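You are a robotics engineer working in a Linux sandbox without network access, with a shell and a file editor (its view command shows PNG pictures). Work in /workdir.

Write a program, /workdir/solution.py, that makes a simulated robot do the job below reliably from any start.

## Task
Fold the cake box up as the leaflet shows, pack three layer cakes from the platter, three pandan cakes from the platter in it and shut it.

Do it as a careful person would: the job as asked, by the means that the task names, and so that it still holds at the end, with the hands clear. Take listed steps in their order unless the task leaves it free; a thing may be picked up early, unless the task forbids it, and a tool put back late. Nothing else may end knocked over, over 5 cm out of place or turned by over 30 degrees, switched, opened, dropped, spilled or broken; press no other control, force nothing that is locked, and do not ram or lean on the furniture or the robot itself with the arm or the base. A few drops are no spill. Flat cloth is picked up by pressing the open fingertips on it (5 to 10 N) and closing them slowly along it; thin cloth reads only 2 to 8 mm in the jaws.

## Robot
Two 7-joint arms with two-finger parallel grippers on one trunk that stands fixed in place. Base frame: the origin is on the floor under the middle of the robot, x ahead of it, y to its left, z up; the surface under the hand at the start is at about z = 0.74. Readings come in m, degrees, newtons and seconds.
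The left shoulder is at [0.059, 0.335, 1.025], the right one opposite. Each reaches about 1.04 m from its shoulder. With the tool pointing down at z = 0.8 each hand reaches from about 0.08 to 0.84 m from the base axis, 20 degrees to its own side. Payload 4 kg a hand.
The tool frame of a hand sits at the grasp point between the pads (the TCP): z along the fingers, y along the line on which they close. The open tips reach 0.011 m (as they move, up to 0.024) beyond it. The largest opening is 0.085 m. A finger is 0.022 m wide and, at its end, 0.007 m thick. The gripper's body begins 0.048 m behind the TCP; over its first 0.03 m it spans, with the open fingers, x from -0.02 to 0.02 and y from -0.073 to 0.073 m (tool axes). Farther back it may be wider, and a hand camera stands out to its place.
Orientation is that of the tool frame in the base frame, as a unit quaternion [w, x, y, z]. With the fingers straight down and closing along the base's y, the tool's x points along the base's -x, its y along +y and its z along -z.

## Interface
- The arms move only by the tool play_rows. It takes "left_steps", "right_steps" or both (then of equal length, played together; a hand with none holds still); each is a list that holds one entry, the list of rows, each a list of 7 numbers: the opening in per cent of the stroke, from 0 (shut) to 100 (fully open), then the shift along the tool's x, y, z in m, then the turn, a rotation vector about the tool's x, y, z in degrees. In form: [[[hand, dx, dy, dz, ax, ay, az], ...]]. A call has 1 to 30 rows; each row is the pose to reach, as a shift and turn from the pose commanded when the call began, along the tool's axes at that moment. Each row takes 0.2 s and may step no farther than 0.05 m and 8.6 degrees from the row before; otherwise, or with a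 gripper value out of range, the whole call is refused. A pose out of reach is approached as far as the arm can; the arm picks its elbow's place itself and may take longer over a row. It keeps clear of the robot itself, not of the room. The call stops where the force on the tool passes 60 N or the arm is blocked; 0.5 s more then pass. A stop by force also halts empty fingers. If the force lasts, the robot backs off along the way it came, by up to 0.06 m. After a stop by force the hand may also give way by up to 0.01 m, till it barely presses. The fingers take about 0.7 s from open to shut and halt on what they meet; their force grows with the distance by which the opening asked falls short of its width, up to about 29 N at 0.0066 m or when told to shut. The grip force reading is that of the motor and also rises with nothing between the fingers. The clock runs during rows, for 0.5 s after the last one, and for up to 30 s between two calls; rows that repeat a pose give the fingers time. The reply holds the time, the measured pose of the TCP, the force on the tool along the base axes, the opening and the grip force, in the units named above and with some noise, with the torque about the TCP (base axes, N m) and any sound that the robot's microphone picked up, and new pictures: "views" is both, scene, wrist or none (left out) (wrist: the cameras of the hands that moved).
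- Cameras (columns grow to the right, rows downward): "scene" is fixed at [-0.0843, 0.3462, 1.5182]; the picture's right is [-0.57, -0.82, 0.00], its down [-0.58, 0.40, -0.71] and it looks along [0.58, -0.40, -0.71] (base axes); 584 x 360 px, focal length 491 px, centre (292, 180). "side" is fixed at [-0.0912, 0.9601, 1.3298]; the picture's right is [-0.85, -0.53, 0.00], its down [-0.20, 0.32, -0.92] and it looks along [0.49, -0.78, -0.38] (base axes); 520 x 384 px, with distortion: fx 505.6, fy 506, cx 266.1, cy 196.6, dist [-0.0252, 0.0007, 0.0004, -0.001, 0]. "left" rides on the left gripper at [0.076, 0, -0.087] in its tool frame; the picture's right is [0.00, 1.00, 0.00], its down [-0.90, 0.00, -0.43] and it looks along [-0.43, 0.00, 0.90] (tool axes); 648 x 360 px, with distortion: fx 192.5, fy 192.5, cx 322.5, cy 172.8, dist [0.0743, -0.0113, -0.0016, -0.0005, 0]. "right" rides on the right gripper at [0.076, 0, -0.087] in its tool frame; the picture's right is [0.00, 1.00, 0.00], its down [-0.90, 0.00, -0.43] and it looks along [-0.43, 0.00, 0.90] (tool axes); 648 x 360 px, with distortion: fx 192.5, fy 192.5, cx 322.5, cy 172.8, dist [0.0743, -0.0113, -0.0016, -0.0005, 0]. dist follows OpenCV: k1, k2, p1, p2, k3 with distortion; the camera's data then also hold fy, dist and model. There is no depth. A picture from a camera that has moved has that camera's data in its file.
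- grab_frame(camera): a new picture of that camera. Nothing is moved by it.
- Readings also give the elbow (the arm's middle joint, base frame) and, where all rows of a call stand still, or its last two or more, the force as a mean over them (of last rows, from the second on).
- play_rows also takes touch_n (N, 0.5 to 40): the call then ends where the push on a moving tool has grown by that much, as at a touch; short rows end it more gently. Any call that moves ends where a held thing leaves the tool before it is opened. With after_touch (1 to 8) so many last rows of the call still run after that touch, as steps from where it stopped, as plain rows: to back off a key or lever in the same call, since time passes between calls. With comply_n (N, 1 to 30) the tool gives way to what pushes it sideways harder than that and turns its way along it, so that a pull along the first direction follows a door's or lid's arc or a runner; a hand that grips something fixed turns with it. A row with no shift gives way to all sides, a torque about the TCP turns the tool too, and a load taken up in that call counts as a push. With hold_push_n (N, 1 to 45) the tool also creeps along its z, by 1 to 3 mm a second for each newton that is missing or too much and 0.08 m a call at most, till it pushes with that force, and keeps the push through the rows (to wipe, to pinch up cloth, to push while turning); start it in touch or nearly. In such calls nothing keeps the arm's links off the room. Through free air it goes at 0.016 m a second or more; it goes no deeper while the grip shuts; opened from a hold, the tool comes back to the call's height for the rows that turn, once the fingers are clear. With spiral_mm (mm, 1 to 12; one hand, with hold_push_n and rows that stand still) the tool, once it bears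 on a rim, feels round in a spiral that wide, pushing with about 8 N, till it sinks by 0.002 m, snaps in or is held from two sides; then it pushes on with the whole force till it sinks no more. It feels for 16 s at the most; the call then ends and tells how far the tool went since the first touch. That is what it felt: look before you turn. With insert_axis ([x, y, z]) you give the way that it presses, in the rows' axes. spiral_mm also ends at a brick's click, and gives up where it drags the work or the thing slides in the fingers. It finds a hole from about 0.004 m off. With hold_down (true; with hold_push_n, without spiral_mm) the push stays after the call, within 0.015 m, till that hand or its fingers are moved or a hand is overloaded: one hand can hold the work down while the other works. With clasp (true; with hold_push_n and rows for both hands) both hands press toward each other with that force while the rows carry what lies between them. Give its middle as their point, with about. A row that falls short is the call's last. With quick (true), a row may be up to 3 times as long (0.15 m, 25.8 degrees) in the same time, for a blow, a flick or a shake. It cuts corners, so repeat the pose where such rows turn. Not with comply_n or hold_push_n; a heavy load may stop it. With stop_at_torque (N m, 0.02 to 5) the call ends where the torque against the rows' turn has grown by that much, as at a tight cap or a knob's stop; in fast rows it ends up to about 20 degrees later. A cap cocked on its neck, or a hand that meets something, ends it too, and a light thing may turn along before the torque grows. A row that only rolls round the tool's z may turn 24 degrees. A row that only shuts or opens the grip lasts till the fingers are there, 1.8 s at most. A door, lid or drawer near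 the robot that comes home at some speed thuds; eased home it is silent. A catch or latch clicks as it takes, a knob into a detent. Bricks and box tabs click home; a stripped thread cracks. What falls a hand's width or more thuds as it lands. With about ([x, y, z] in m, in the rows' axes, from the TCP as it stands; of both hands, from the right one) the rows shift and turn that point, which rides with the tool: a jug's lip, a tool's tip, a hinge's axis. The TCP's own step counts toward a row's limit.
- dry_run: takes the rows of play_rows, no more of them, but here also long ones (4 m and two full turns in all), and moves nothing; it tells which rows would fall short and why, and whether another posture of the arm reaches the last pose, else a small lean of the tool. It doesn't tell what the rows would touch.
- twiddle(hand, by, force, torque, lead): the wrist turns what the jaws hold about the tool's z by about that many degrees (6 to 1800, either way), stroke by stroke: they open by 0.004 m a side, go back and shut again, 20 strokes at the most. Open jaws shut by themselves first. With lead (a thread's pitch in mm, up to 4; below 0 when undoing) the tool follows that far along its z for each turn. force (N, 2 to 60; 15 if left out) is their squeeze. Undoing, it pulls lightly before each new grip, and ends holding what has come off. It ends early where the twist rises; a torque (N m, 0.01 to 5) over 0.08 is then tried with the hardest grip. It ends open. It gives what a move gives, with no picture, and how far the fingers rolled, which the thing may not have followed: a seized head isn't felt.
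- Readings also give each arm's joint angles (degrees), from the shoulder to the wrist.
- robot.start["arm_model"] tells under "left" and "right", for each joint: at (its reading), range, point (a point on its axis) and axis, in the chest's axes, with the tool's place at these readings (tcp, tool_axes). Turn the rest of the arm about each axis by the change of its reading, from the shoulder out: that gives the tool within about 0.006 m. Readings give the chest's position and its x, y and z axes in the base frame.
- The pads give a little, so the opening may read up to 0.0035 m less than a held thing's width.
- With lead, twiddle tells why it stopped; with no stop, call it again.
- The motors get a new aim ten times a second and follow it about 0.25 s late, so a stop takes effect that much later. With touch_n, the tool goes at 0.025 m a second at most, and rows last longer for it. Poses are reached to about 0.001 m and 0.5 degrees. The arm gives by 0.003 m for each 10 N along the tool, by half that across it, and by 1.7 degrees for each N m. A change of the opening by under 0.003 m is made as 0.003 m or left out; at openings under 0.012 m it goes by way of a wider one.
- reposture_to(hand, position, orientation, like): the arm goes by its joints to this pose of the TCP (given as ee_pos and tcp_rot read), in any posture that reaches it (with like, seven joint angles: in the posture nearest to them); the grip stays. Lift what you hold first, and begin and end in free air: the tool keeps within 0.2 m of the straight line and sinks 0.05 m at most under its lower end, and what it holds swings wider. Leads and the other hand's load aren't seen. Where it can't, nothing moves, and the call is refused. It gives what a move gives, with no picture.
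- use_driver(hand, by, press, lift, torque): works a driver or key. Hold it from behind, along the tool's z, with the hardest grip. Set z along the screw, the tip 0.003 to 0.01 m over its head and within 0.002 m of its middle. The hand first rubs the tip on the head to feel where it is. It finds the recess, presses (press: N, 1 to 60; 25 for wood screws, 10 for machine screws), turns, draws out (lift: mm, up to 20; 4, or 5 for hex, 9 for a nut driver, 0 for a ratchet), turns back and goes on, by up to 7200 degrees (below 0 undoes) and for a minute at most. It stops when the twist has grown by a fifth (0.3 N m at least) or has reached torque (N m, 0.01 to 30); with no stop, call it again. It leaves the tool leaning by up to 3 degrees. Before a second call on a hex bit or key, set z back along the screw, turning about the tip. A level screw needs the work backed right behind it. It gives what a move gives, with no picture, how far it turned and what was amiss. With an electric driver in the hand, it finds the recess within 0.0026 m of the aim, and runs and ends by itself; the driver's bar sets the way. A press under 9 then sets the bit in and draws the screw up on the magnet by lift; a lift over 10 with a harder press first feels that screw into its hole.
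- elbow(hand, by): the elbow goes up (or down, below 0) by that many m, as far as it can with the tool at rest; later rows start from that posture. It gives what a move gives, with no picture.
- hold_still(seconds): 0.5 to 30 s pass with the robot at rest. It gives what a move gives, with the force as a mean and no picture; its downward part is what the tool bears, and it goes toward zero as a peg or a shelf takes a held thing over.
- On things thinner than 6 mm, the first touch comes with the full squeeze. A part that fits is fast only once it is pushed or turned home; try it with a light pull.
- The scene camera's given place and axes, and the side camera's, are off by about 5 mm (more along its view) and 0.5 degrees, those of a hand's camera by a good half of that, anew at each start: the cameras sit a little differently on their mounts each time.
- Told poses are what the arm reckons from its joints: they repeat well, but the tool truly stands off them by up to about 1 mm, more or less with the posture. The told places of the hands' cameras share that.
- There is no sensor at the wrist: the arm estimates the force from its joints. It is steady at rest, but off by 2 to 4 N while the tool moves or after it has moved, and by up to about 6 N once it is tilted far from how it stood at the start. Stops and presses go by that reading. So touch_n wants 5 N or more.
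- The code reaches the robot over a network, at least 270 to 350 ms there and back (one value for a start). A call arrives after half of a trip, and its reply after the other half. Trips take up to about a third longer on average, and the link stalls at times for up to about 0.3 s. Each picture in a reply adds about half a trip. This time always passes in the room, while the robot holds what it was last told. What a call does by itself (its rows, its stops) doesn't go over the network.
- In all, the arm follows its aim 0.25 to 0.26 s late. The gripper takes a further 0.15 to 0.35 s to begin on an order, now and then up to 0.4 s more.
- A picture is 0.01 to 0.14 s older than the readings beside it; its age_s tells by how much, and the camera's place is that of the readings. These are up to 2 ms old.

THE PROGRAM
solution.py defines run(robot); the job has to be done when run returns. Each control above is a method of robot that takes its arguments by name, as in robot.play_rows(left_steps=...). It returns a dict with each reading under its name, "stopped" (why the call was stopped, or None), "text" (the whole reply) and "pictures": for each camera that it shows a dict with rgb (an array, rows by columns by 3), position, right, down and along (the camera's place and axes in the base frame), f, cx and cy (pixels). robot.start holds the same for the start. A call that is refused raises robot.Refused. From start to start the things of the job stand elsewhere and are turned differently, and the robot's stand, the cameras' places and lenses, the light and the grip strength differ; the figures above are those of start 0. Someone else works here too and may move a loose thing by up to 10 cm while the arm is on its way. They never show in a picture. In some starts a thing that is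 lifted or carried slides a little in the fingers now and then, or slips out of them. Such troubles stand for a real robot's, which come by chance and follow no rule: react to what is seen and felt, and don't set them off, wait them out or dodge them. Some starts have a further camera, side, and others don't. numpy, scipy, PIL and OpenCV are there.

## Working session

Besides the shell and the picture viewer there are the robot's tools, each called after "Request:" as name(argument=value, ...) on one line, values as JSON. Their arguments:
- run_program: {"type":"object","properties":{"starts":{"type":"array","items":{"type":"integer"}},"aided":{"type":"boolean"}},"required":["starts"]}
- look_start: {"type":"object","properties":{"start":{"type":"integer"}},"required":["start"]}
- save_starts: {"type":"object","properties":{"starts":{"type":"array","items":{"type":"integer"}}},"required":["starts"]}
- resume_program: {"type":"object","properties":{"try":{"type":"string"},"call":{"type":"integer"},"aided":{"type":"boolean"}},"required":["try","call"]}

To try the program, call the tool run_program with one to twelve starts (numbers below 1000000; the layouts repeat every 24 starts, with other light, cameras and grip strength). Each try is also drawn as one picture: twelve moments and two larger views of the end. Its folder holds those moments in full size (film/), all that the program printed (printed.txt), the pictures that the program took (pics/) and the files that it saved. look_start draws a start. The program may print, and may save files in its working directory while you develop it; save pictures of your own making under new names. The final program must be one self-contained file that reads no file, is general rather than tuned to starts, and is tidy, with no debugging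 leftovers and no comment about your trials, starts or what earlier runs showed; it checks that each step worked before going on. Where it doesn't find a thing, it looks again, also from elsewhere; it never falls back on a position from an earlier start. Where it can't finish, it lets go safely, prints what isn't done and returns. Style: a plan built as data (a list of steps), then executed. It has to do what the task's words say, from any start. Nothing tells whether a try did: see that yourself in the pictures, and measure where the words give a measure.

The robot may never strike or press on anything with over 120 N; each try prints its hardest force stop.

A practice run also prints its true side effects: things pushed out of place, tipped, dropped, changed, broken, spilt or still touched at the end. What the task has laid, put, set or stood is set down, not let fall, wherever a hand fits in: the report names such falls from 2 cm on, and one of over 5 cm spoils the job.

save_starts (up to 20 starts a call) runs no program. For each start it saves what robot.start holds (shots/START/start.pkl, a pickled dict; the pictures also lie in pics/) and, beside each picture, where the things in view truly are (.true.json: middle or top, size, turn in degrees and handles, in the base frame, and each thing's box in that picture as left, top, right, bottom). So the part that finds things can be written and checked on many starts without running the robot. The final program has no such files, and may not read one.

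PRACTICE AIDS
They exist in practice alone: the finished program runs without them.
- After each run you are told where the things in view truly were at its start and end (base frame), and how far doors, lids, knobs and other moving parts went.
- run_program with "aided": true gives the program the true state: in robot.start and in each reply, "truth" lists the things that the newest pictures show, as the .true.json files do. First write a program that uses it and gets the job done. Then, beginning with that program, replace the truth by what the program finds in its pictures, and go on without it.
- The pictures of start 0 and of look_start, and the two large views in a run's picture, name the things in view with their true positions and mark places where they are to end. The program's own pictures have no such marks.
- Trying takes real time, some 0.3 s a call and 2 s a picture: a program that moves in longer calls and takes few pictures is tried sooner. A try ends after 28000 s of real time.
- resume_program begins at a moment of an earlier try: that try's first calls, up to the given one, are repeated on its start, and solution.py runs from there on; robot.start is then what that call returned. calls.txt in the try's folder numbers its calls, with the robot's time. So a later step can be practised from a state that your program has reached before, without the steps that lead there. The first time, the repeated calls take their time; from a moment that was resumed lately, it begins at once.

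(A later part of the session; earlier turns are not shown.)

```bash
cd /workdir; cat src/b_model.py src/b_eyes.py; cat lg.sh ld.py sm.py
```

```text
# ---------------------------------------------------------------- the box as the cameras see it

Panel = namedtuple('Panel', 'name parent outline')
CARD = 3.0
LEAST_BOX_FIT = 0.18


def both_halves(*points):
    return [*points, *[(-x, y) for x, y in reversed(points)]]


def right_and_left(name, parent, *outline):
    return [Panel(name.format(side), parent.format(side), [(s * x, y) for x, y in outline])
            for side, s in (('right', 1), ('left', -1))]


# Outlines in the flat blank; each begins and ends at the crease to its parent.
PANELS = [
    Panel('floor', None, both_halves((91.5, -76.5), (91.5, 76.5))),
    *right_and_left('{} side', 'floor', (91.5, -73), (140.5, -73), (140.5, 73), (91.5, 73)),
    *right_and_left('{} front ear', '{} side', (94.5, -73), (94.5, -132), (127.5, -132), (138.5, -113), (138.5, -73)),
    *right_and_left('{} back ear', '{} side', (94.5, 73), (94.5, 129.5), (127.5, 129.5), (138.5, 110), (138.5, 73)),
    Panel('front wall', 'floor', both_halves((92.5, -76.5), (92.5, -125.3))),
    Panel('wall top', 'front wall', both_halves((88.5, -125.3), (88.5, -132.3))),
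    Panel('inner wall', 'wall top', both_halves((88.5, -132.3), (85.5, -178), (67, -178), (67, -181), (35, -181), (35, -178))),
    Panel('back wall', 'floor', both_halves((91, 76.5), (91, 125.3))),
    Panel('lid', 'back wall', both_halves((87.3, 125.3), (87.3, 268.5))),
    *right_and_left('{} wing', 'lid', (87.3, 132), (96, 134.5), (106, 141), (118, 155), (128.3, 176), (128.3, 246), (87.3, 261)),
    Panel('flap', 'lid', both_halves((82.5, 268.5), (71.5, 308.5))),
]
NAMES = [panel.name for panel in PANELS]

# A state holds the box's x, y (mm) and yaw, each panel's fold, and the errors in each hand camera's told place:
# a shift (mm) and a turn (degrees) on its mount, and the arm's shift in the base frame.
JOINT = {name: 2 + i for i, name in enumerate(NAMES)}
MOUNT = {'left': slice(17, 26), 'right': slice(26, 35)}
MOUNT_SPREAD = np.repeat([2.7, 0.3, 1.0], 3)


class Blank:
    """The panels' hinges, a map of the flat blank, and spots along all edges."""
    CORNER = np.array([-150, -190])

    def __init__(self):
        self.map = np.full((510, 300), -1, np.int8)
        self.hinges, spots = [], []
        for i, panel in enumerate(PANELS):
            outline = np.array(panel.outline, float)
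            cv2.fillPoly(self.map, [np.int32((outline - self.CORNER - 0.5) * 8)], i, shift=3)
            for a, b in zip(np.roll(outline, 1, axis=0), outline):
                along = unit(b - a)
                out = np.array([along[1], -along[0]])
                out *= -np.sign(cv2.pointPolygonTest(np.float32(outline), tuple((a + b) / 2 + out), True))
                if len(self.hinges) == i:
                    self.hinges.append((np.r_[a, 0], np.cross([0, 0, 1], [*out, 0])))
                    if panel.parent:
                        continue
                count = int(np.linalg.norm(b - a) / 9)
                spots += [(i, *(a + (b - a) * (k + 0.5) / count), 0, *along, 0, *out, 0) for k in range(count)]
        spots = np.float32(spots)
        self.owner, self.spot, self.along, self.out = np.int32(spots[:, 0]), spots[:, 1:4], spots[:, 4:7], spots[:, 7:]
        beside = self.panel_at(*(self.spot + 1.2 * self.out)[:, :2].T)
        child = [j > 0 and PANELS[j].parent == NAMES[i] for i, j in zip(self.owner, beside)]
        self.joined = np.where(child, beside, self.owner)
        self.cut = ~np.array(child)
        self.sense = np.cross(self.along, self.out)[:, 2]

    def panel_at(self, x, y):
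        rows, columns = self.map.shape
        return self.map[np.clip(y - self.CORNER[1], 0, rows - 1).astype(int),
                        np.clip(x - self.CORNER[0], 0, columns - 1).astype(int)]

    def frames(self, states):
        """Rotations and shifts (mm) that take each panel from the flat blank into the base frame."""
        def rotations(axis, degrees):
            return Rotation.from_rotvec(np.outer(degrees, axis), degrees=True).as_matrix()
        R = [rotations((0, 0, 1), states[:, 2])]
        t = [np.c_[states[:, :2], np.full(len(states), TABLE * 1000 + CARD / 2)]]
        for panel, (point, axis) in zip(PANELS[1:], self.hinges[1:]):
            j = NAMES.index(panel.parent)
            R.append(R[j] @ rotations(axis, states[:, JOINT[panel.name]]))
            t.append(t[j] + (R[j] - R[-1]) @ point)
        return np.float32(R), np.float32(t)

    def placed(self, R, vectors):
        """Vectors of the spots, turned with their panels."""
        return np.concatenate([vectors[self.owner == i] @ R[i].transpose(0, 2, 1) for i in range(len(PANELS))], 1)

    def hidden(self, R, t, eye, points):
        """Whether another panel lies between the eye and each of the spots."""
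        hidden = np.zeros(points.shape[:2], bool)
        for i in range(len(PANELS)):
            p, e = (points - t[i][:, None]) @ R[i], (eye - t[i])[:, None] @ R[i]
            share = p[..., 2] / (p[..., 2] - e[..., 2] + 1e-6)
            crossing = self.panel_at(*[p[..., k] + share * (e[..., k] - p[..., k]) for k in (0, 1)])
            hidden |= (crossing == i) & (share > 0.002) & (share < 1) & (self.owner != i) & (self.joined != i)
        return hidden

    def edges(self, states, eye):
        """The spots in each of the states, a step along the edge from each, and how plainly they show."""
        R, t = self.frames(states)
        points = self.placed(R, self.spot) + t[self.owner].transpose(1, 0, 2)
        face, next_face = (R[panels, :, :, 2].transpose(1, 0, 2) for panels in (self.owner, self.joined))
        sight = (eye - points) / np.linalg.norm(eye - points, axis=-1, keepdims=True)
        facing, cut_facing = (sight * face).sum(-1), (sight * self.placed(R, self.out)).sum(-1)
        inside = np.tanh(6 * np.minimum(facing, (sight * next_face).sum(-1)))
        rim = CARD / 2 * inside * np.where(self.cut, np.clip(0.7 - 2 * cut_facing, 0, 1) / 2, 0.8).astype('f4')
        points += (face + next_face) * rim[..., None]
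        along = self.placed(R, self.along) * (np.where(facing > 0, 1, -1) * self.sense).astype('f4')[..., None]
        weight = np.where(self.cut, 1, np.clip(np.abs(states[:, 2 + self.joined]) / 40 - 1, 0, 0.7))
        return points, along, weight * ~self.hidden(R, t, eye, points)


BLANK = Blank()


class View:
    """A picture from a hand's camera."""

    def __init__(self, hand, picture):
        self.hand, self.picture = hand, picture
        self.eye = np.float32(picture['position']) * 1000
        self.axes = np.float32([picture[k] for k in ('right', 'down', 'along')])
        self.rgb = picture['rgb'].astype(np.float32) + 8
        grey = self.rgb.mean(2)
        dark = np.uint8(grey < 8 + 0.22 * np.percentile(grey, 80))
        self.open = 1 - cv2.dilate(cv2.morphologyEx(dark, cv2.MORPH_OPEN, np.ones((7, 7))), np.ones((7, 7)))
        self.layers = {}

    def project(self, points, mount):
        """Pixels of points (mm), given the errors in the camera's told place."""
        axes = np.float32(self.axes.T @ Rotation.from_rotvec(mount[..., 3:6], degrees=True).as_matrix())
        c = (points - np.float32(self.eye + mount[..., None, 6:])) @ axes - np.float32(mount[..., None, :3])
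        depth = np.maximum(c[..., 2], 0.4 * np.sqrt(c[..., 0] ** 2 + c[..., 1] ** 2) + 1e-3)
        x, y = c[..., 0] / depth, c[..., 1] / depth
        k1, k2, p1, p2, k3 = map(float, self.picture.get('dist', [0] * 5))
        r = x * x + y * y
        gain = 1 + r * (k1 + r * (k2 + r * k3)) + 2 * p1 * y + 2 * p2 * x
        f, cx, cy = (float(self.picture[k]) for k in ('f', 'cx', 'cy'))
        return np.stack([f * (x * gain + p2 * r) + cx, float(self.picture.get('fy', f)) * (y * gain + p1 * r) + cy], -1)

    def sample(self, image, pixels):
        flat = np.float32(pixels).reshape(-1, pixels.shape[-2], 2)
        return cv2.remap(image, flat, None, cv2.INTER_LINEAR).reshape(pixels.shape[:-1] + image.shape[2:])

    def outline(self, points, along, weight, mount):
        """Pixels, outward normals and weights of edge spots."""
        pixels = self.project(points, mount)
        dx, dy = np.moveaxis(self.project(points + along, mount) - pixels, -1, 0)
        normals = np.stack([dy, -dx], -1) / np.sqrt(dx * dx + dy * dy + 1e-9)[..., None]
        return pixels, normals, weight * self.sample(self.open, pixels)

    def edges(self, states):
        return self.outline(*BLANK.edges(states, self.eye), states[:, MOUNT[self.hand]])

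    def response(self, pixels, normals, scale):
        """How much each place looks like an edge of card: a change of tint or shade, or a dark line."""
        if scale not in self.layers:
            red, _, blue = np.log(cv2.GaussianBlur(self.rgb, (0, 0), scale * 1.2)).transpose(2, 0, 1)
            light, around = (np.log(cv2.GaussianBlur(self.rgb.mean(2), (0, 0), scale * blur)) for blur in (0.7, 3))
            self.layers[scale] = np.dstack([light - around, red - blue])
        inner, middle, outer = (self.sample(self.layers[scale], pixels + k * scale * normals) for k in (-2, 0, 2))
        tint = (inner[..., 1] - outer[..., 1]) / 0.18
        line = (np.minimum(inner[..., 0], outer[..., 0]) - middle[..., 0]) / 0.16
        shade = np.abs(inner[..., 0] - outer[..., 0]) / 0.17
        return np.maximum(np.maximum(tint, line), np.tanh(shade) * 0.9 / scale)

    def evidence(self, pixels, normals, weight, scale):
        """For each spot, how far the picture speaks for (+) or against (-) an edge there."""
        return weight * (np.tanh(1.3 * self.response(pixels, normals, scale)) - 0.4)


def evidence(views, states, scale=1):
    return sum(view.evidence(*view.edges(states), scale) for view in views).sum(1)


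def search(views, state, reach, swing, scale):
    """The state, moved to the best place within reach (mm) and swing (degrees)."""
    def steps(limit, size):
        return np.arange(-(limit // size), limit // size + 1) * size
    shifts = np.float32([(x, y, 0) for x in steps(reach, 4 * scale) for y in steps(reach, 4 * scale)])
    turns, middle = steps(swing, 1.5 * scale), np.float32([*state[:2], 0])
    score = np.zeros((len(turns), len(shifts)))
    for view in views:
        points, along, weight = (a[0] for a in BLANK.edges(state[None], view.eye))
        used = np.flatnonzero(weight)[::1 + scale // 3]
        for k, angle in enumerate(turns):
            R = np.float32(turn((0, 0, 1), angle).T)
            moved = (points[used] - middle) @ R + middle + shifts[:, None]
            outline = view.outline(moved, along[used] @ R, weight[used], state[MOUNT[view.hand]])
            score[k] += view.evidence(*outline, scale).sum(1)
    k, j = np.unravel_index(score.argmax(), score.shape)
    return np.r_[state[:3] + (*shifts[j, :2], turns[k]), state[3:]]


def refine(views, state, spread, reaches=(4, 3, 2)):
    """Least squares on the nearest edges; spread tells how far each number of the state may be off."""
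    free, start, state = np.flatnonzero(spread), state, state.copy()
    for reach in reaches:
        trials = state + np.vstack([0 * state, 0.2 * np.eye(len(state))[free]])
        offsets, rows = np.float32(np.arange(-reach, reach + 0.1, 0.25)), []
        for view in views:
            pixels, normals, weight = view.edges(trials)
            response = view.response(pixels[0] + offsets[:, None, None] * normals[0], normals[0], 1)
            best = (response * np.exp(-(offsets[:, None] / reach) ** 2 / 4)).argmax(0)
            trust = weight[0] * np.clip(response.max(0) - 0.35, 0, 0.6) * (np.abs(offsets[best]) < reach)
            rows.append(np.c_[((pixels[1:] - pixels[0]) * normals[0]).sum(-1).T / 0.2, offsets[best], trust])
        rows = np.vstack(rows)
        J, miss, trust = rows[:, :-2], rows[:, -2], rows[:, -1]
        change = np.zeros(len(free))
        for tolerance in (reach, reach / 2, 1, 0.7):
            A = J.T * (trust / (1 + ((miss - J @ change) / tolerance) ** 2))
            change = np.linalg.solve(A @ J + np.diag(spread[free] ** -2.0), A @ miss + (start - state)[free] / spread[free] ** 2)
        state[free] += change
    return state


def with_folds(state, folds):
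    """The state, and copies of it for each set of the given folds."""
    states = np.tile(state, (1 + len(next(iter(folds.values()))), 1))
    for name, angles in folds.items():
        states[1:, JOINT[name]] = angles
    return states


def ways_to_stand(panel):
    """The folds that a panel may have, together with those of the panels that are hinged in line with it."""
    if panel == 'inner wall':
        rolled = np.arange(0, 181, 2)
        top = np.interp(rolled, (0, 110, 180), (0, 12, 90))
        return {'wall top': top, 'inner wall': rolled - top}
    if panel == 'rolled wall':
        wall, rolled = np.mgrid[0:91:5, 84:181:6].reshape(2, -1)
        top = np.interp(rolled, (0, 110, 180), (0, 12, 90))
        return {'front wall': wall, 'wall top': top, 'inner wall': rolled - top}
    if panel == 'lid':
        wall, lid = np.mgrid[0:91:6, 0:100:2].reshape(2, -1)
        return {'back wall': wall, 'lid': lid}
    return {panel: np.arange(-60 if panel.endswith('ear') else 0, 120, 2)}


def refold(views, state, panels, scale):
    """The state, with these panels standing as suits the pictures best."""
    for panel in panels:
        states = with_folds(state, ways_to_stand(panel))
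        state = states[evidence(views, states, scale).argmax()]
    return state


def spread(place, panels=(), mounts=0):
    """How far the numbers of a state may be off."""
    folds = np.zeros(len(PANELS) - 1)
    for panel in panels:
        folds[[NAMES.index(name) - 1 for name in ways_to_stand(panel)]] = 3
    return np.r_[place, place, place / 3, folds, mounts * np.tile(MOUNT_SPREAD, 2)]


def track(views, state, panels):
    """The state that the pictures show, if the box is about where it was and only these panels have moved."""
    state = search(views, refold(views, state, panels, 2), 16, 6, 2)
    state = refine(views, state, spread(10, panels))
    state = refold(views, state, panels, 1)
    return refine(views, state, spread(10, panels), (3, 2, 2))


def locate(views, state, panels=(), reach=112):
    """The same, if the box may lie elsewhere."""
    found = np.array([track(views, start, panels) for start in (state, search(views, state, reach, 30, 4))])
    return found[evidence(views, found).argmax()]


def quality(views, state):
    return evidence(views, state[None])[0] / (sum(view.edges(state[None])[2].sum() for view in views) + 20)


class Eyes:
    """Keeps track of the box through the hands' cameras."""

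    def __init__(self, robot):
        self.robot = robot
        self.state = np.zeros(MOUNT['right'].stop)

    def view(self, hand):
        return View(hand, self.robot.grab_frame(camera=hand)['pictures'][hand])

    def views(self, hands=HANDS):
        return [self.view(hand) for hand in hands]

    def box(self):
        return Frame(*self.state[:2] / 1000, self.state[2])

    def angles(self):
        """Each panel's fold; that of the inner wall is counted from the front wall."""
        angles = {name: self.state[JOINT[name]] for name in NAMES[1:]}
        angles['inner wall'] += angles['wall top']
        return angles

    def expecting(self, box):
        return np.r_[box.x * 1000, box.y * 1000, box.yaw, self.state[3:]]

    def find_blank(self, views, around):
        """Search the table around a place for the flat blank, however it is turned."""
        state = search(views, search(views, self.expecting(around), 220, 180, 5), 24, 9, 2)
        state = refine(views, state, spread(20, mounts=1), (5, 4, 3, 2))
        self.state[:3] = state[:3]
        return quality(views, state) > LEAST_BOX_FIT

    def calibrate(self, views):
        """Find the errors in the cameras' told places from views of the blank with the wrists turned."""
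        self.state = refine(views, self.state, spread(20, mounts=1), (6, 5, 4, 3, 2, 2))

    def find_box(self, views, box, panels, reach):
        """Find the box within reach (mm) of where it is expected, and the folds of these panels."""
        state = locate(views, self.expecting(box), panels, reach)
        found = quality(views, state) > LEAST_BOX_FIT
        if found:
            self.state = state
        return found

    def box_has_moved(self, views, box):
        expected = self.expecting(box)
        found = locate(views, expected)
        before, now = evidence(views, np.array([expected, found]))
        return np.hypot(*(found - expected)[:2]) > 10 and now > before + 15

    def cake_finder(self, view, foot=PLATTER_FLOOR):
        """The left arm's own shift is left in, as that arm both sees and takes the cakes."""
        return CakeFinder(view, self.state[MOUNT['left']] * np.repeat([1, 1, 0], 3), foot)
#!/bin/bash
# lg.sh run start : log without quiet lines
cd /workdir; R=$(ls -d runs/$(printf %03d $1)_start${2:-*} | tail -1); cat $R/printed.txt | tail -8 | cut -c1-200; cut -c1-170 $R/log.txt | grep -vE '^[0-9]+ \S+ +\(-?[01] -?[01] -?[0-9]+ -?[01] t0\) *$'
import pickle,glob,cv2
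def load(path):
    out=[]
    with open(path,'rb') as f:
        while True:
            try: out.append(pickle.load(f))
            except EOFError: return out
def run(n,s='*'): return sorted(glob.glob(f'/workdir/runs/{n:03d}_start{s}'))[0]
def views(n,s='*'):
    V=load(run(n,s)+'/views.pkl')
    for v in V: v['pic']['rgb']=cv2.imdecode(v['pic']['rgb'],1)
    return V
"""short summary of a batch: per start the steps that took more than one attempt and what was odd"""
import sys,glob,re
for R in sorted(glob.glob(f'/workdir/runs/{int(sys.argv[1]):03d}_*'),key=lambda p:int(p.split('start')[-1])):
    if sys.argv[2:] and R.split('start')[-1] not in sys.argv[2:]: continue
    print('==',R.split('/')[-1]); print(''.join('  > '+l[:150]+'\n' for l in open(R+'/printed.txt').read().split('\n')[-9:] if l),end='')
    try: T=open(R+'/log.txt').read()
    except FileNotFoundError: continue
    last=''
    for blk in ('start\n'+T).split('## '):
        L=blk.strip().split('\n'); tries=sum(1 for l in L if re.match(r'\d+ TRY',l)); last=L[-1] if '->' in L[-1] else last
        odd=[l[:150] for l in L if ('stopped' in l and 'left the tool' not in l) or 'short' in l or 'thud' in l or ' elbow' in l or 'MOVED' in l or 'ERR' in l]
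        if tries>1+('blank' in L[0]) or odd: print(f'  {L[0]} x{tries}'+''.join('\n     '+o for o in odd[:4]))
    print(last[:150])
```

```bash
cd /workdir; ls runs | tail -20; ls runs/065* | head -30; ./lg.sh 065 15 | sed -n '/swing the lid/,$p' | head -90
```

```text
063_start12
063_start21
063_start4
064_start1
064_start12
064_start21
064_start4
064_start7
065_start0
065_start10
065_start11
065_start15
065_start16
065_start20
065_start21
065_start22
065_start23
065_start4
065_start6
065_start9
runs/065_start0:
calls.txt
film
film.png
log.pkl
log.txt
pics
printed.txt
solution.py
states.pkl
views.pkl

runs/065_start10:
calls.txt
film
film.png
log.pkl
log.txt
pics
printed.txt
solution.py
states.pkl
views.pkl

runs/065_start11:
calls.txt
film
film.png
log.pkl
log.txtls: cannot access 'runs/053_start15': No such file or directory
cat: /printed.txt: No such file or directory
cut: /log.txt: No such file or directory
```

```bash
cd /workdir; ./lg.sh 65 15 | sed -n '/swing the lid/,$p' | head -70; for s in 0 9 20 22 23 16; do echo "== $s"; ./lg.sh 65 $s | sed -n '/swing the lid/,$p' | head -30; done; grep -n "def swing_lid" -A55 runs/065_start15/solution.py | grep -n "arms.go" | cut -c1-120
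```

```text
## swing the lid over and tuck its flap in
483 TRY 0
488 swing_lid:1123 LID=62 BW=90 (1 -1 1 -1 t0)  
489 swing_lid:1126 LID=64 (1 -1 1 -1 t0)  
490 tuck_lid:1138 LID=61 (1 -6 1 0 t0)  
491 tuck_lid:1140 FL=93 (1 -6 1 0 t0)  
492 tuck_lid:1142 FL=118 BW=89 LID=73 (1 -7 1 -1 t0) r-1,5,6 
493 tuck_lid:1143 FL=94 (1 -7 1 0 t0) r-1,-0,10 
494 tuck_lid:1144  (1 -9 1 0 t0)  stopped in row 2 (right hand): the held thing left the tool; the commanded pose is now the measured one
495 tuck_lid:1144 BW=90 (1 -9 1 0 t0) r1,5,25 
496 tuck_lid:1145 FL=123 BW=87 LID=88 RBE=89 (-2 5 9 0 t6) l-0,-31,6 r-0,21,23 
497 tuck_lid:1146 FL=121 (-2 8 1 0 t0) l1,-37,11 r-0,25,20 
498 tuck_lid:1147 FL=101 (-1 18 5 0 t3) r-1,4,-3 stopped in row 3 (right hand): the held thing left the tool; the commanded pose is now the measured one
499 tuck_lid:1147 FL=109 (-1 20 7 0 t4) l-0,-29,11 r-1,27,-8 
500 tuck_lid:1148 FL=116 (-1 15 17 0 t2) l-2,-23,1 r0,25,-2 
501 lift_hands:1242 FL=106 BW=85 LID=73 (-1 31 45 0 t19) l0,-8,1 r-2,8,-2 stopped in row 2 (right hand): the held thing left the tool; the commanded pose is now the measu
502 lift_hands:1242 FL=121 LID=64 BW=83 LBE=89 (0 30 25 0 t18) l0,-31,6 r-1,29,-9 
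503 park:1248 LID=58 FL=69 LW=90 RW=89 BW=61 (2 6 1 -4 t0)  stopped in row 3 (left hand): the held thing left the tool; the commanded pose is now the measured one
504 park:1248 LID=53 (2 6 1 -4 t0)  
506 look q0.29 shift 6 3.3  
506 TRY 1
510 swing_lid:1118 BW=52 (1 1 1 -0 t0)  
511 swing_lid:1119 BW=90 LID=59 (-1 -5 1 -0 t0) r-3,8,5 
512 tuck_lid:1138 BW=86 LID=66 LBE=90 (2 -9 1 -0 t0)  stopped in row 3 (right hand): the held thing left the tool; the commanded pose is now the measured one
513 tuck_lid:1138  (2 -10 1 -0 t0)  
514 tuck_lid:1140 FL=91 LID=68 BW=84 (2 -10 1 -0 t0)  
515 tuck_lid:1142 FL=117 BW=86 LID=77 (2 -10 1 -0 t0) l0,-5,1 r1,4,4 
516 tuck_lid:1143 FL=92 LID=82 (2 -10 1 -0 t0)  
517 tuck_lid:1144 BW=87 LID=87 (2 -10 1 -0 t0) r0,0,8 
518 tuck_lid:1145 FL=91 (2 -10 1 -0 t0) r0,1,8 
519 tuck_lid:1146 LID=88 IW=93 (2 -10 1 -0 t0) l4,-4,29 r-1,-0,6 
520 tuck_lid:1147  (2 -10 1 -0 t0) l4,-4,29 
521 tuck_lid:1148 LID=87 TOP=86 (2 -10 1 -0 t0)  stopped in row 3 (left hand): the held thing left the tool; the commanded pose is now the measured one
522 tuck_lid:1148  (2 -10 1 -0 t0)  
526 look q0.36 shift 12 0.1  
   -> True 0.435 0.016 176.3 RS=89 LS=90 RFE=92 LFE=93 RBE=90 LBE=88 FW=91 TOP=88 IW=178 BW=86 LID=88 RW=90 LW=94 FL=63 elb [ 0.18 -0.28  1.43]
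## press the lid home
526 TRY 0
529 press_lid:1154 FL=90 LID=88 (1 1 1 -0 t0) l4,-5,33 
530 press_lid:1155 FL=91 LID=87 (1 1 1 -0 t0)  stopped in row 3 (left hand): the held thing left the tool; the commanded pose is now the measured one
535 look q0.36 shift 0 0.0  
535 TRY 1
538 press_lid:1154 FL=90 IW=94 LID=88 (1 1 1 -0 t0) l4,-1,33 
539 press_lid:1155 TOP=85 FL=91 LID=87 (1 1 1 -0 t0)  stopped in row 3 (left hand): the held thing left the tool; the commanded pose is now the measured one
544 look q0.36 shift 0 0.0  
544 TRY 2
547 press_lid:1154 FL=90 LID=88 (1 1 1 -0 t0) l6,-3,35 
548 press_lid:1155 FL=91 LID=87 (1 1 1 -0 t0)  stopped in row 3 (left hand): the held thing left the tool; the commanded pose is now the measured one
553 look q0.36 shift 0 0.2  
   -> False 0.435 0.016 176.5 RS=89 LS=90 RFE=92 LFE=93 RBE=90 LBE=88 FW=91 TOP=88 IW=178 BW=86 LID=88 RW=90 LW=94 FL=63 elb [ 0.18 -0.28  1.43]
== 0
## swing the lid over and tuck its flap in
477 TRY 0
478 approach:1267  (1 2 1 0 t0)  
481 swing_lid:1121  (1 2 1 0 t0)  
482 swing_lid:1123 LID=65 BW=90 (1 0 1 0 t0)  
484 tuck_lid:1138 LID=63 (2 -6 1 0 t0)  
485 tuck_lid:1140 FL=93 LID=64 (1 -6 1 0 t0) l-3,-4,-2 
486 tuck_lid:1142 FL=115 BW=87 LID=78 (1 -6 1 0 t0) l-2,-6,0 r0,5,5 
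487 tuck_lid:1143 FL=93 LID=83 (2 -7 1 0 t0)  stopped in row 6 (right hand): the held thing left the tool; the commanded pose is now the measured one
488 tuck_lid:1143  (2 -7 1 0 t0)  
489 tuck_lid:1144 LID=92 FL=87 LBE=90 RBE=90 (2 -7 1 0 t0)  
490 tuck_lid:1145  (2 -7 1 0 t0)  
491 tuck_lid:1146 LID=95 FL=85 (2 -7 1 0 t0)  
492 tuck_lid:1147  (2 -7 1 0 t0)  
493 tuck_lid:1148  (2 -7 1 0 t0)  
497 look q0.39 shift 8 0.2  
   -> True 0.436 0.004 178.9 RS=89 LS=90 RFE=93 LFE=92 RBE=91 LBE=91 FW=91 TOP=90 IW=179 BW=89 LID=91 RW=90 LW=91 FL=65 elb [ 0.19 -0.31  1.42]
## press the lid home
   -> True 0.436 0.004 178.9 RS=89 LS=90 RFE=93 LFE=92 RBE=91 LBE=91 FW=91 TOP=90 IW=179 BW=89 LID=91 RW=90 LW=91 FL=65 elb [ 0.19 -0.31  1.42]
== 9
## swing the lid over and tuck its flap in
479 TRY 0
484 swing_lid:1123 LID=65 BW=90 (-1 -0 1 0 t0)  
486 tuck_lid:1138 LID=63 (-1 -6 1 0 t0)  
487 tuck_lid:1140 FL=92 BW=89 LID=65 (-1 -6 1 0 t0)  
488 tuck_lid:1142 FL=115 BW=86 LID=79 (-1 -7 1 0 t0) l0,-6,-0 r2,8,5 
489 tuck_lid:1143 BW=89 FL=95 LID=82 (-1 -7 1 0 t0) r1,3,5 
490 tuck_lid:1144 LID=93 FL=87 (-1 -8 1 0 t0) r3,1,3 
491 tuck_lid:1145  (-1 -8 1 0 t0) r4,2,3 
492 tuck_lid:1146 LID=94 FL=86 (-1 -8 1 0 t0)  
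493 tuck_lid:1147  (-1 -8 1 0 t0)  
494 tuck_lid:1148 BW=88 RBE=90 LBE=90 (-1 -8 1 0 t0)  
498 look q0.41 shift 8 0.4  
   -> True 0.431 -0.061 180.0 RS=88 LS=89 RFE=92 LFE=94 RBE=90 LBE=89 FW=92 TOP=90 IW=181 BW=88 LID=93 RW=91 LW=91 FL=66 elb [ 0.18 -0.33  1.43]
## press the lid home
   -> True 0.431 -0.061 180.0 RS=88 LS=89 RFE=92 LFE=94 RBE=90 LBE=89 FW=92 TOP=90 IW=181 BW=88 LID=93 RW=91 LW=91 FL=66 elb [ 0.18 -0.33  1.43]
== 20
## swing the lid over and tuck its flap in
503 TRY 0
508 swing_lid:1123 LID=64 BW=90 (-0 0 1 0 t0)  
509 swing_lid:1126  (-0 -2 1 0 t0)  
510 tuck_lid:1138 LID=61 (-0 -7 1 0 t0)  
511 tuck_lid:1140 FL=97 (-0 -7 1 0 t0)  
512 tuck_lid:1142 FL=118 BW=88 LID=74 (-0 -8 1 0 t0) r-2,7,5 
513 tuck_lid:1143 FL=96 BW=90 LID=77 (-0 -8 1 0 t0) r-2,4,2 stopped in row 6 (right hand): the held thing left the tool; the commanded pose is now the measured one
514 tuck_lid:1143 FL=95 LID=80 (-0 -8 1 0 t0) r-1,4,6 
515 tuck_lid:1144 BW=88 FL=89 LID=91 (-0 -8 1 0 t0)  
516 tuck_lid:1145  (-0 -8 1 0 t0)  
517 tuck_lid:1146 LID=94 FL=86 (-0 -8 1 0 t0)  
518 tuck_lid:1147  (-0 -8 1 0 t0)  
519 tuck_lid:1148 RBE=90 (-0 -8 1 0 t0)  
523 look q0.40 shift 8 0.6  
   -> True 0.436 0.015 180.5 RS=88 LS=90 RFE=92 LFE=93 RBE=90 LBE=89 FW=91 TOP=89 IW=179 BW=89 LID=92 RW=92 LW=91 FL=64 elb [ 0.2  -0.32  1.42]
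## press the lid home
   -> True 0.436 0.015 180.5 RS=88 LS=90 RFE=92 LFE=93 RBE=90 LBE=89 FW=91 TOP=89 IW=179 BW=89 LID=92 RW=92 LW=91 FL=64 elb [ 0.2  -0.32  1.42]
== 22
## swing the lid over and tuck its flap in
481 TRY 0
486 swing_lid:1123 LID=64 BW=90 (-0 -1 1 -1 t0)  
488 tuck_lid:1138 LID=62 (-0 -6 1 -1 t0)  
489 tuck_lid:1140 FL=93 (-0 -6 1 -1 t0)  
490 tuck_lid:1142 FL=117 BW=89 LID=74 (-0 -6 1 -1 t0)  
491 tuck_lid:1143 FL=97 LID=77 (-0 -6 1 -1 t0)  stopped in row 5 (right hand): the held thing left the tool; the commanded pose is now the measured one
492 tuck_lid:1143 FL=95 LID=81 (1 -7 1 -1 t0)  
493 tuck_lid:1144 BW=88 FL=88 LID=91 (1 -7 1 -1 t0)  
494 tuck_lid:1145  (1 -7 1 -1 t0)  
495 tuck_lid:1146 LID=95 FL=85 LBE=90 RBE=90 (1 -7 1 -1 t0)  
496 tuck_lid:1147  (1 -7 1 -1 t0)  
497 tuck_lid:1148  (1 -7 1 -1 t0)  
501 look q0.34 shift 1 0.6  ERR -0.4 -7.5 -0.0 ERR lid 86 true 95 
   -> True 0.435 0.004 179.0 RS=88 LS=90 RFE=92 LFE=93 RBE=91 LBE=89 FW=90 TOP=90 IW=179 BW=96 LID=86 RW=92 LW=90 FL=62 elb [ 0.19 -0.31  1.42]
## press the lid home
   -> True 0.435 0.004 179.0 RS=88 LS=90 RFE=92 LFE=93 RBE=91 LBE=89 FW=90 TOP=90 IW=179 BW=96 LID=86 RW=92 LW=90 FL=62 elb [ 0.19 -0.31  1.42]
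== 23
## swing the lid over and tuck its flap in
484 TRY 0
489 swing_lid:1123 LID=63 BW=90 (1 -1 1 -0 t0) r-2,-1,4 
491 tuck_lid:1138 LID=61 (2 -6 1 -0 t0)  
492 tuck_lid:1140 FL=93 (2 -6 1 -0 t0)  
493 tuck_lid:1142 FL=118 LID=73 (2 -7 1 -0 t0) l-2,-4,-1 r1,4,9 
494 tuck_lid:1143 FL=97 LID=78 (2 -7 1 -0 t0) r1,-0,7 
495 tuck_lid:1144 FL=91 LID=88 (2 -7 1 -0 t0) r-1,-1,5 stopped in row 2 (right hand): the held thing left the tool; the commanded pose is now the measured one
496 tuck_lid:1144  (2 -7 1 -0 t0) r1,-1,5 
497 tuck_lid:1145 BW=89 (2 -7 1 -0 t0) r0,-1,5 
498 tuck_lid:1146 LID=94 FL=86 (2 -7 1 -0 t0)  
499 tuck_lid:1147  (2 -7 1 -0 t0)  
500 tuck_lid:1148 BW=88 LBE=90 (2 -7 1 -0 t0)  
504 look q0.41 shift 6 0.5  
   -> True 0.419 -0.107 183.8 RS=89 LS=89 RFE=93 LFE=93 RBE=91 LBE=91 FW=91 TOP=90 IW=179 BW=89 LID=92 RW=92 LW=92 FL=66 elb [ 0.17 -0.34  1.43]
## press the lid home
   -> True 0.419 -0.107 183.8 RS=89 LS=89 RFE=93 LFE=93 RBE=91 LBE=91 FW=91 TOP=90 IW=179 BW=89 LID=92 RW=92 LW=92 FL=66 elb [ 0.17 -0.34  1.43]
== 16
## swing the lid over and tuck its flap in
484 TRY 0
489 swing_lid:1123 LID=65 BW=90 (1 1 1 0 t0) r1,0,4 
490 swing_lid:1126 LID=66 (1 -0 1 0 t0)  
491 tuck_lid:1138 LID=63 (1 -5 1 0 t0)  
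492 tuck_lid:1140 FL=90 (1 -5 1 0 t0)  
493 tuck_lid:1142 FL=116 BW=88 LID=76 (1 -5 1 0 t0) l-1,-5,1 r3,7,8 
494 tuck_lid:1143 BW=89 FL=95 LID=81 (1 -6 1 0 t0) r2,2,6 
495 tuck_lid:1144 FL=89 LID=91 (1 -6 1 0 t0) r2,1,5 
496 tuck_lid:1145 LID=92 FL=88 (1 -6 1 0 t0) r2,1,4 
497 tuck_lid:1146 BW=88 FL=86 LID=94 (1 -6 1 0 t0)  
498 tuck_lid:1147  (1 -6 1 0 t0)  
499 tuck_lid:1148 RBE=90 (1 -6 1 0 t0)  
503 look q0.38 shift 0 0.2  ERR 1.4 -6.2 0.3 
   -> True 0.437 0.003 178.7 RS=88 LS=90 RFE=92 LFE=93 RBE=91 LBE=89 FW=90 TOP=90 IW=180 BW=92 LID=90 RW=88 LW=89 FL=62 elb [ 0.19 -0.3   1.42]
## press the lid home
   -> True 0.437 0.003 178.7 RS=88 LS=90 RFE=92 LFE=93 RBE=91 LBE=89 FW=90 TOP=90 IW=180 BW=92 LID=90 RW=88 LW=89 FL=62 elb [ 0.19 -0.3   1.42]
16:1118-        arms.go(step=25, left=[backing(box, -100, 42), backing(box, -79, 42)], right=behind(box, 135, 5))
17:1119-        arms.go(step=8, right=[behind(box, 20, 12), behind(box, 3, 12), behind(box, 0, 0)])
19:1121-    arms.go(step=25, left=[backing(box, -100, 42), backing(box, -79, 42)],
21:1123-    arms.go(step=12, right=[swinging(box, *a) for a in ((36, 0, 134, 30), (50, 4, 133, 30), (65, 9, 131, 28), (8
24:1126-    arms.go(right=[pressing(box, 25, 20, w) for w in (0, 13, 26, 38, 50, 60, 60)])
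36:1138-    arms.go(step=20, right=pressing(box, 25, 35),
38:1140-    arms.go(step=5, left=tucking(25, 75, 26, 0))
40:1142-    arms.go(step=4, left=[tucking(*a) for a in course], right=[pressing(box, a[0], 35, down=3, forward=4) for a 
41:1143-    arms.go(step=5, left=backing(box, -90, 62, 10), right=pressing(box, 8, 35, down=4))
42:1144-    arms.go(step=4, right=pressing(box, 1, 35, down=6))
43:1145-    arms.go(step=15, left=[backing(box, -90, 80, 10), on_lid(box, 80), on_lid(box, 64)])
44:1146-    arms.go(step=4, left=[on_lid(box, 47.5, 3)] * 2)
45:1147-    arms.go(step=10, right=box.pose((0, 28, 70), (0, 35), (-1, 0), 60, (0, -30)))
46:1148-    arms.go(step=10, left=on_lid(box, 70))
52:1154-    job.arms.go(step=6, left=[on_lid(box, 47.5 - attempt, 3)] * 3)
53:1155-    job.arms.go(step=10, left=on_lid(box, 70))
```

```bash
cd /workdir; ./lg.sh 65 6 | sed -n '/## pack layer cake 1/,$p' | head -40; sed -n '352,366p' runs/065_start6/calls.txt | cut -c1-250; grep survey runs/065_start6/log.txt; ls runs | wc -l; ls runs | grep -E '^05[5-9]|^06' | tr '\n' ' '
```

```text
## pack layer cake 1
348 TRY 0
349 pack_cake:1059  (-0 2 1 -0 t0)  cake[  -0.   -3. -107.] t0 w44.1 g0.0 
350 light_opening:1026  (-0 2 1 -0 t0)  
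351 light_opening:1026  (-0 2 1 -0 t0)  
352 light_opening:1031  (-0 2 1 -0 t0)  
353 hover_over:1040  (-0 2 1 -0 t0)  
354 hover_over:1041  (-0 2 1 -0 t0)  
355 cake moved by 2.0 fit 0.90 room 28
356 pack_cake:1064  (-0 2 1 -0 t0)  cake[ -1.  -1. -52.] t0 w44.1 g0.1 
357 pack_cake:1065  (-0 2 1 -0 t0)  cake[ -0.  -1. -22.] t0 w44.1 g0.1 
358 pack_cake:1066  (-0 2 1 -0 t0)  cake[  1.  -1. -22.] t0 w28.8 g0.6 
359 pack_cake:1076  (-0 2 1 -0 t0)  cake[  1.  -1. -22.] t0 w28.5 g1.4 
361 MOVED layer cake [0.502 0.063 0.758] tilt 90
361 pack_cake:1076 BW=35 (-1 1 1 -0 t0)  w27.9 g0.1 
363 pack_cake:1081  (-1 1 1 -0 t0)  w27.9 g0.0 
365 set_down:1071  (-1 1 1 -0 t0)  w27.9 g0.0 
366 set_down:1072  (-1 1 1 -0 t0)  w34.8 g0.0 
367 set_down:1073  (-1 1 1 -0 t0)  w34.8 g0.1 
371 look q0.31 shift 0 0.1  l9,-212:1.01 l68,-248:0.99 p-27,-270:0.85 p32,-307:0.85 p-86,-234:0.73
371 TRY 1
372 pack_cake:1053  (-1 2 1 -0 t0)  w85.2 g0.1 
352 783.8 s play_rows
353 784.9 s play_rows
354 786.3 s play_rows
355 786.7 s grab_frame
356 788.1 s play_rows
357 790.2 s play_rows
358 791.8 s play_rows
359 794.3 s play_rows
360 794.6 s grab_frame
361 797.3 s play_rows
362 797.7 s grab_frame
363 800.4 s play_rows
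364 800.7 s grab_frame
365 803.2 s play_rows
366 804.6 s play_rows
1 survey:1181 reposture_to  (389 -72 1 174 t0)  
2 survey:1181 reposture_to  (389 -72 1 174 t0)  
3 survey:1183  (389 -72 1 174 t0)  
6 survey:1190  (2 2 1 0 t0)  
7 survey:1190  (2 2 1 0 t0)  
survey [388.45, -69.72, 174.07, 0.0, 0.0, 0.0, 0.0, 0.0, 0.0, 0.0, 0.0, 0.0, 0.0, 0.0, 0.0, 0.0, 0.0, 2.56, 0.4, -4.04, 0.13, -0.48, -0.26, -0.34, -1.75, 0.51, 0.07, -1.1, -1.05, 0.09, 0.01, -0.01, 0.35, 1.75, 0.05] (np.float64(0.4467452151102235), np.float64(0.24995241825280945), np.float64(-121.49874314043326)) [('l', np.float64(1.01)), ('l', np.float64(0.96)), ('l', np.float64(0.96)), ('p', np.float64(0.92)), ('p', np.float64(0.85)), ('p', np.float64(0.83))]
108
055_start0 055_start21 055_start8 056_start12 056_start17 056_start18 056_start2 056_start21 056_start3 056_start5 056_start8 057_start1 057_start12 057_start13 057_start14 057_start19 057_start2 057_start21 057_start3 057_start4 057_start7 058_start1 058_start21 059_start1 059_start21 059_start3 059_start4 060_start1 060_start3 061_start1 061_start21 061_start3 061_start4 062_start1 062_start4 063_start1 063_start12 063_start21 063_start4 064_start1 064_start12 064_start21 064_start4 064_start7 065_start0 065_start10 065_start11 065_start15 065_start16 065_start20 065_start21 065_start22 065_start23 065_start4 065_start6 065_start9 
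```

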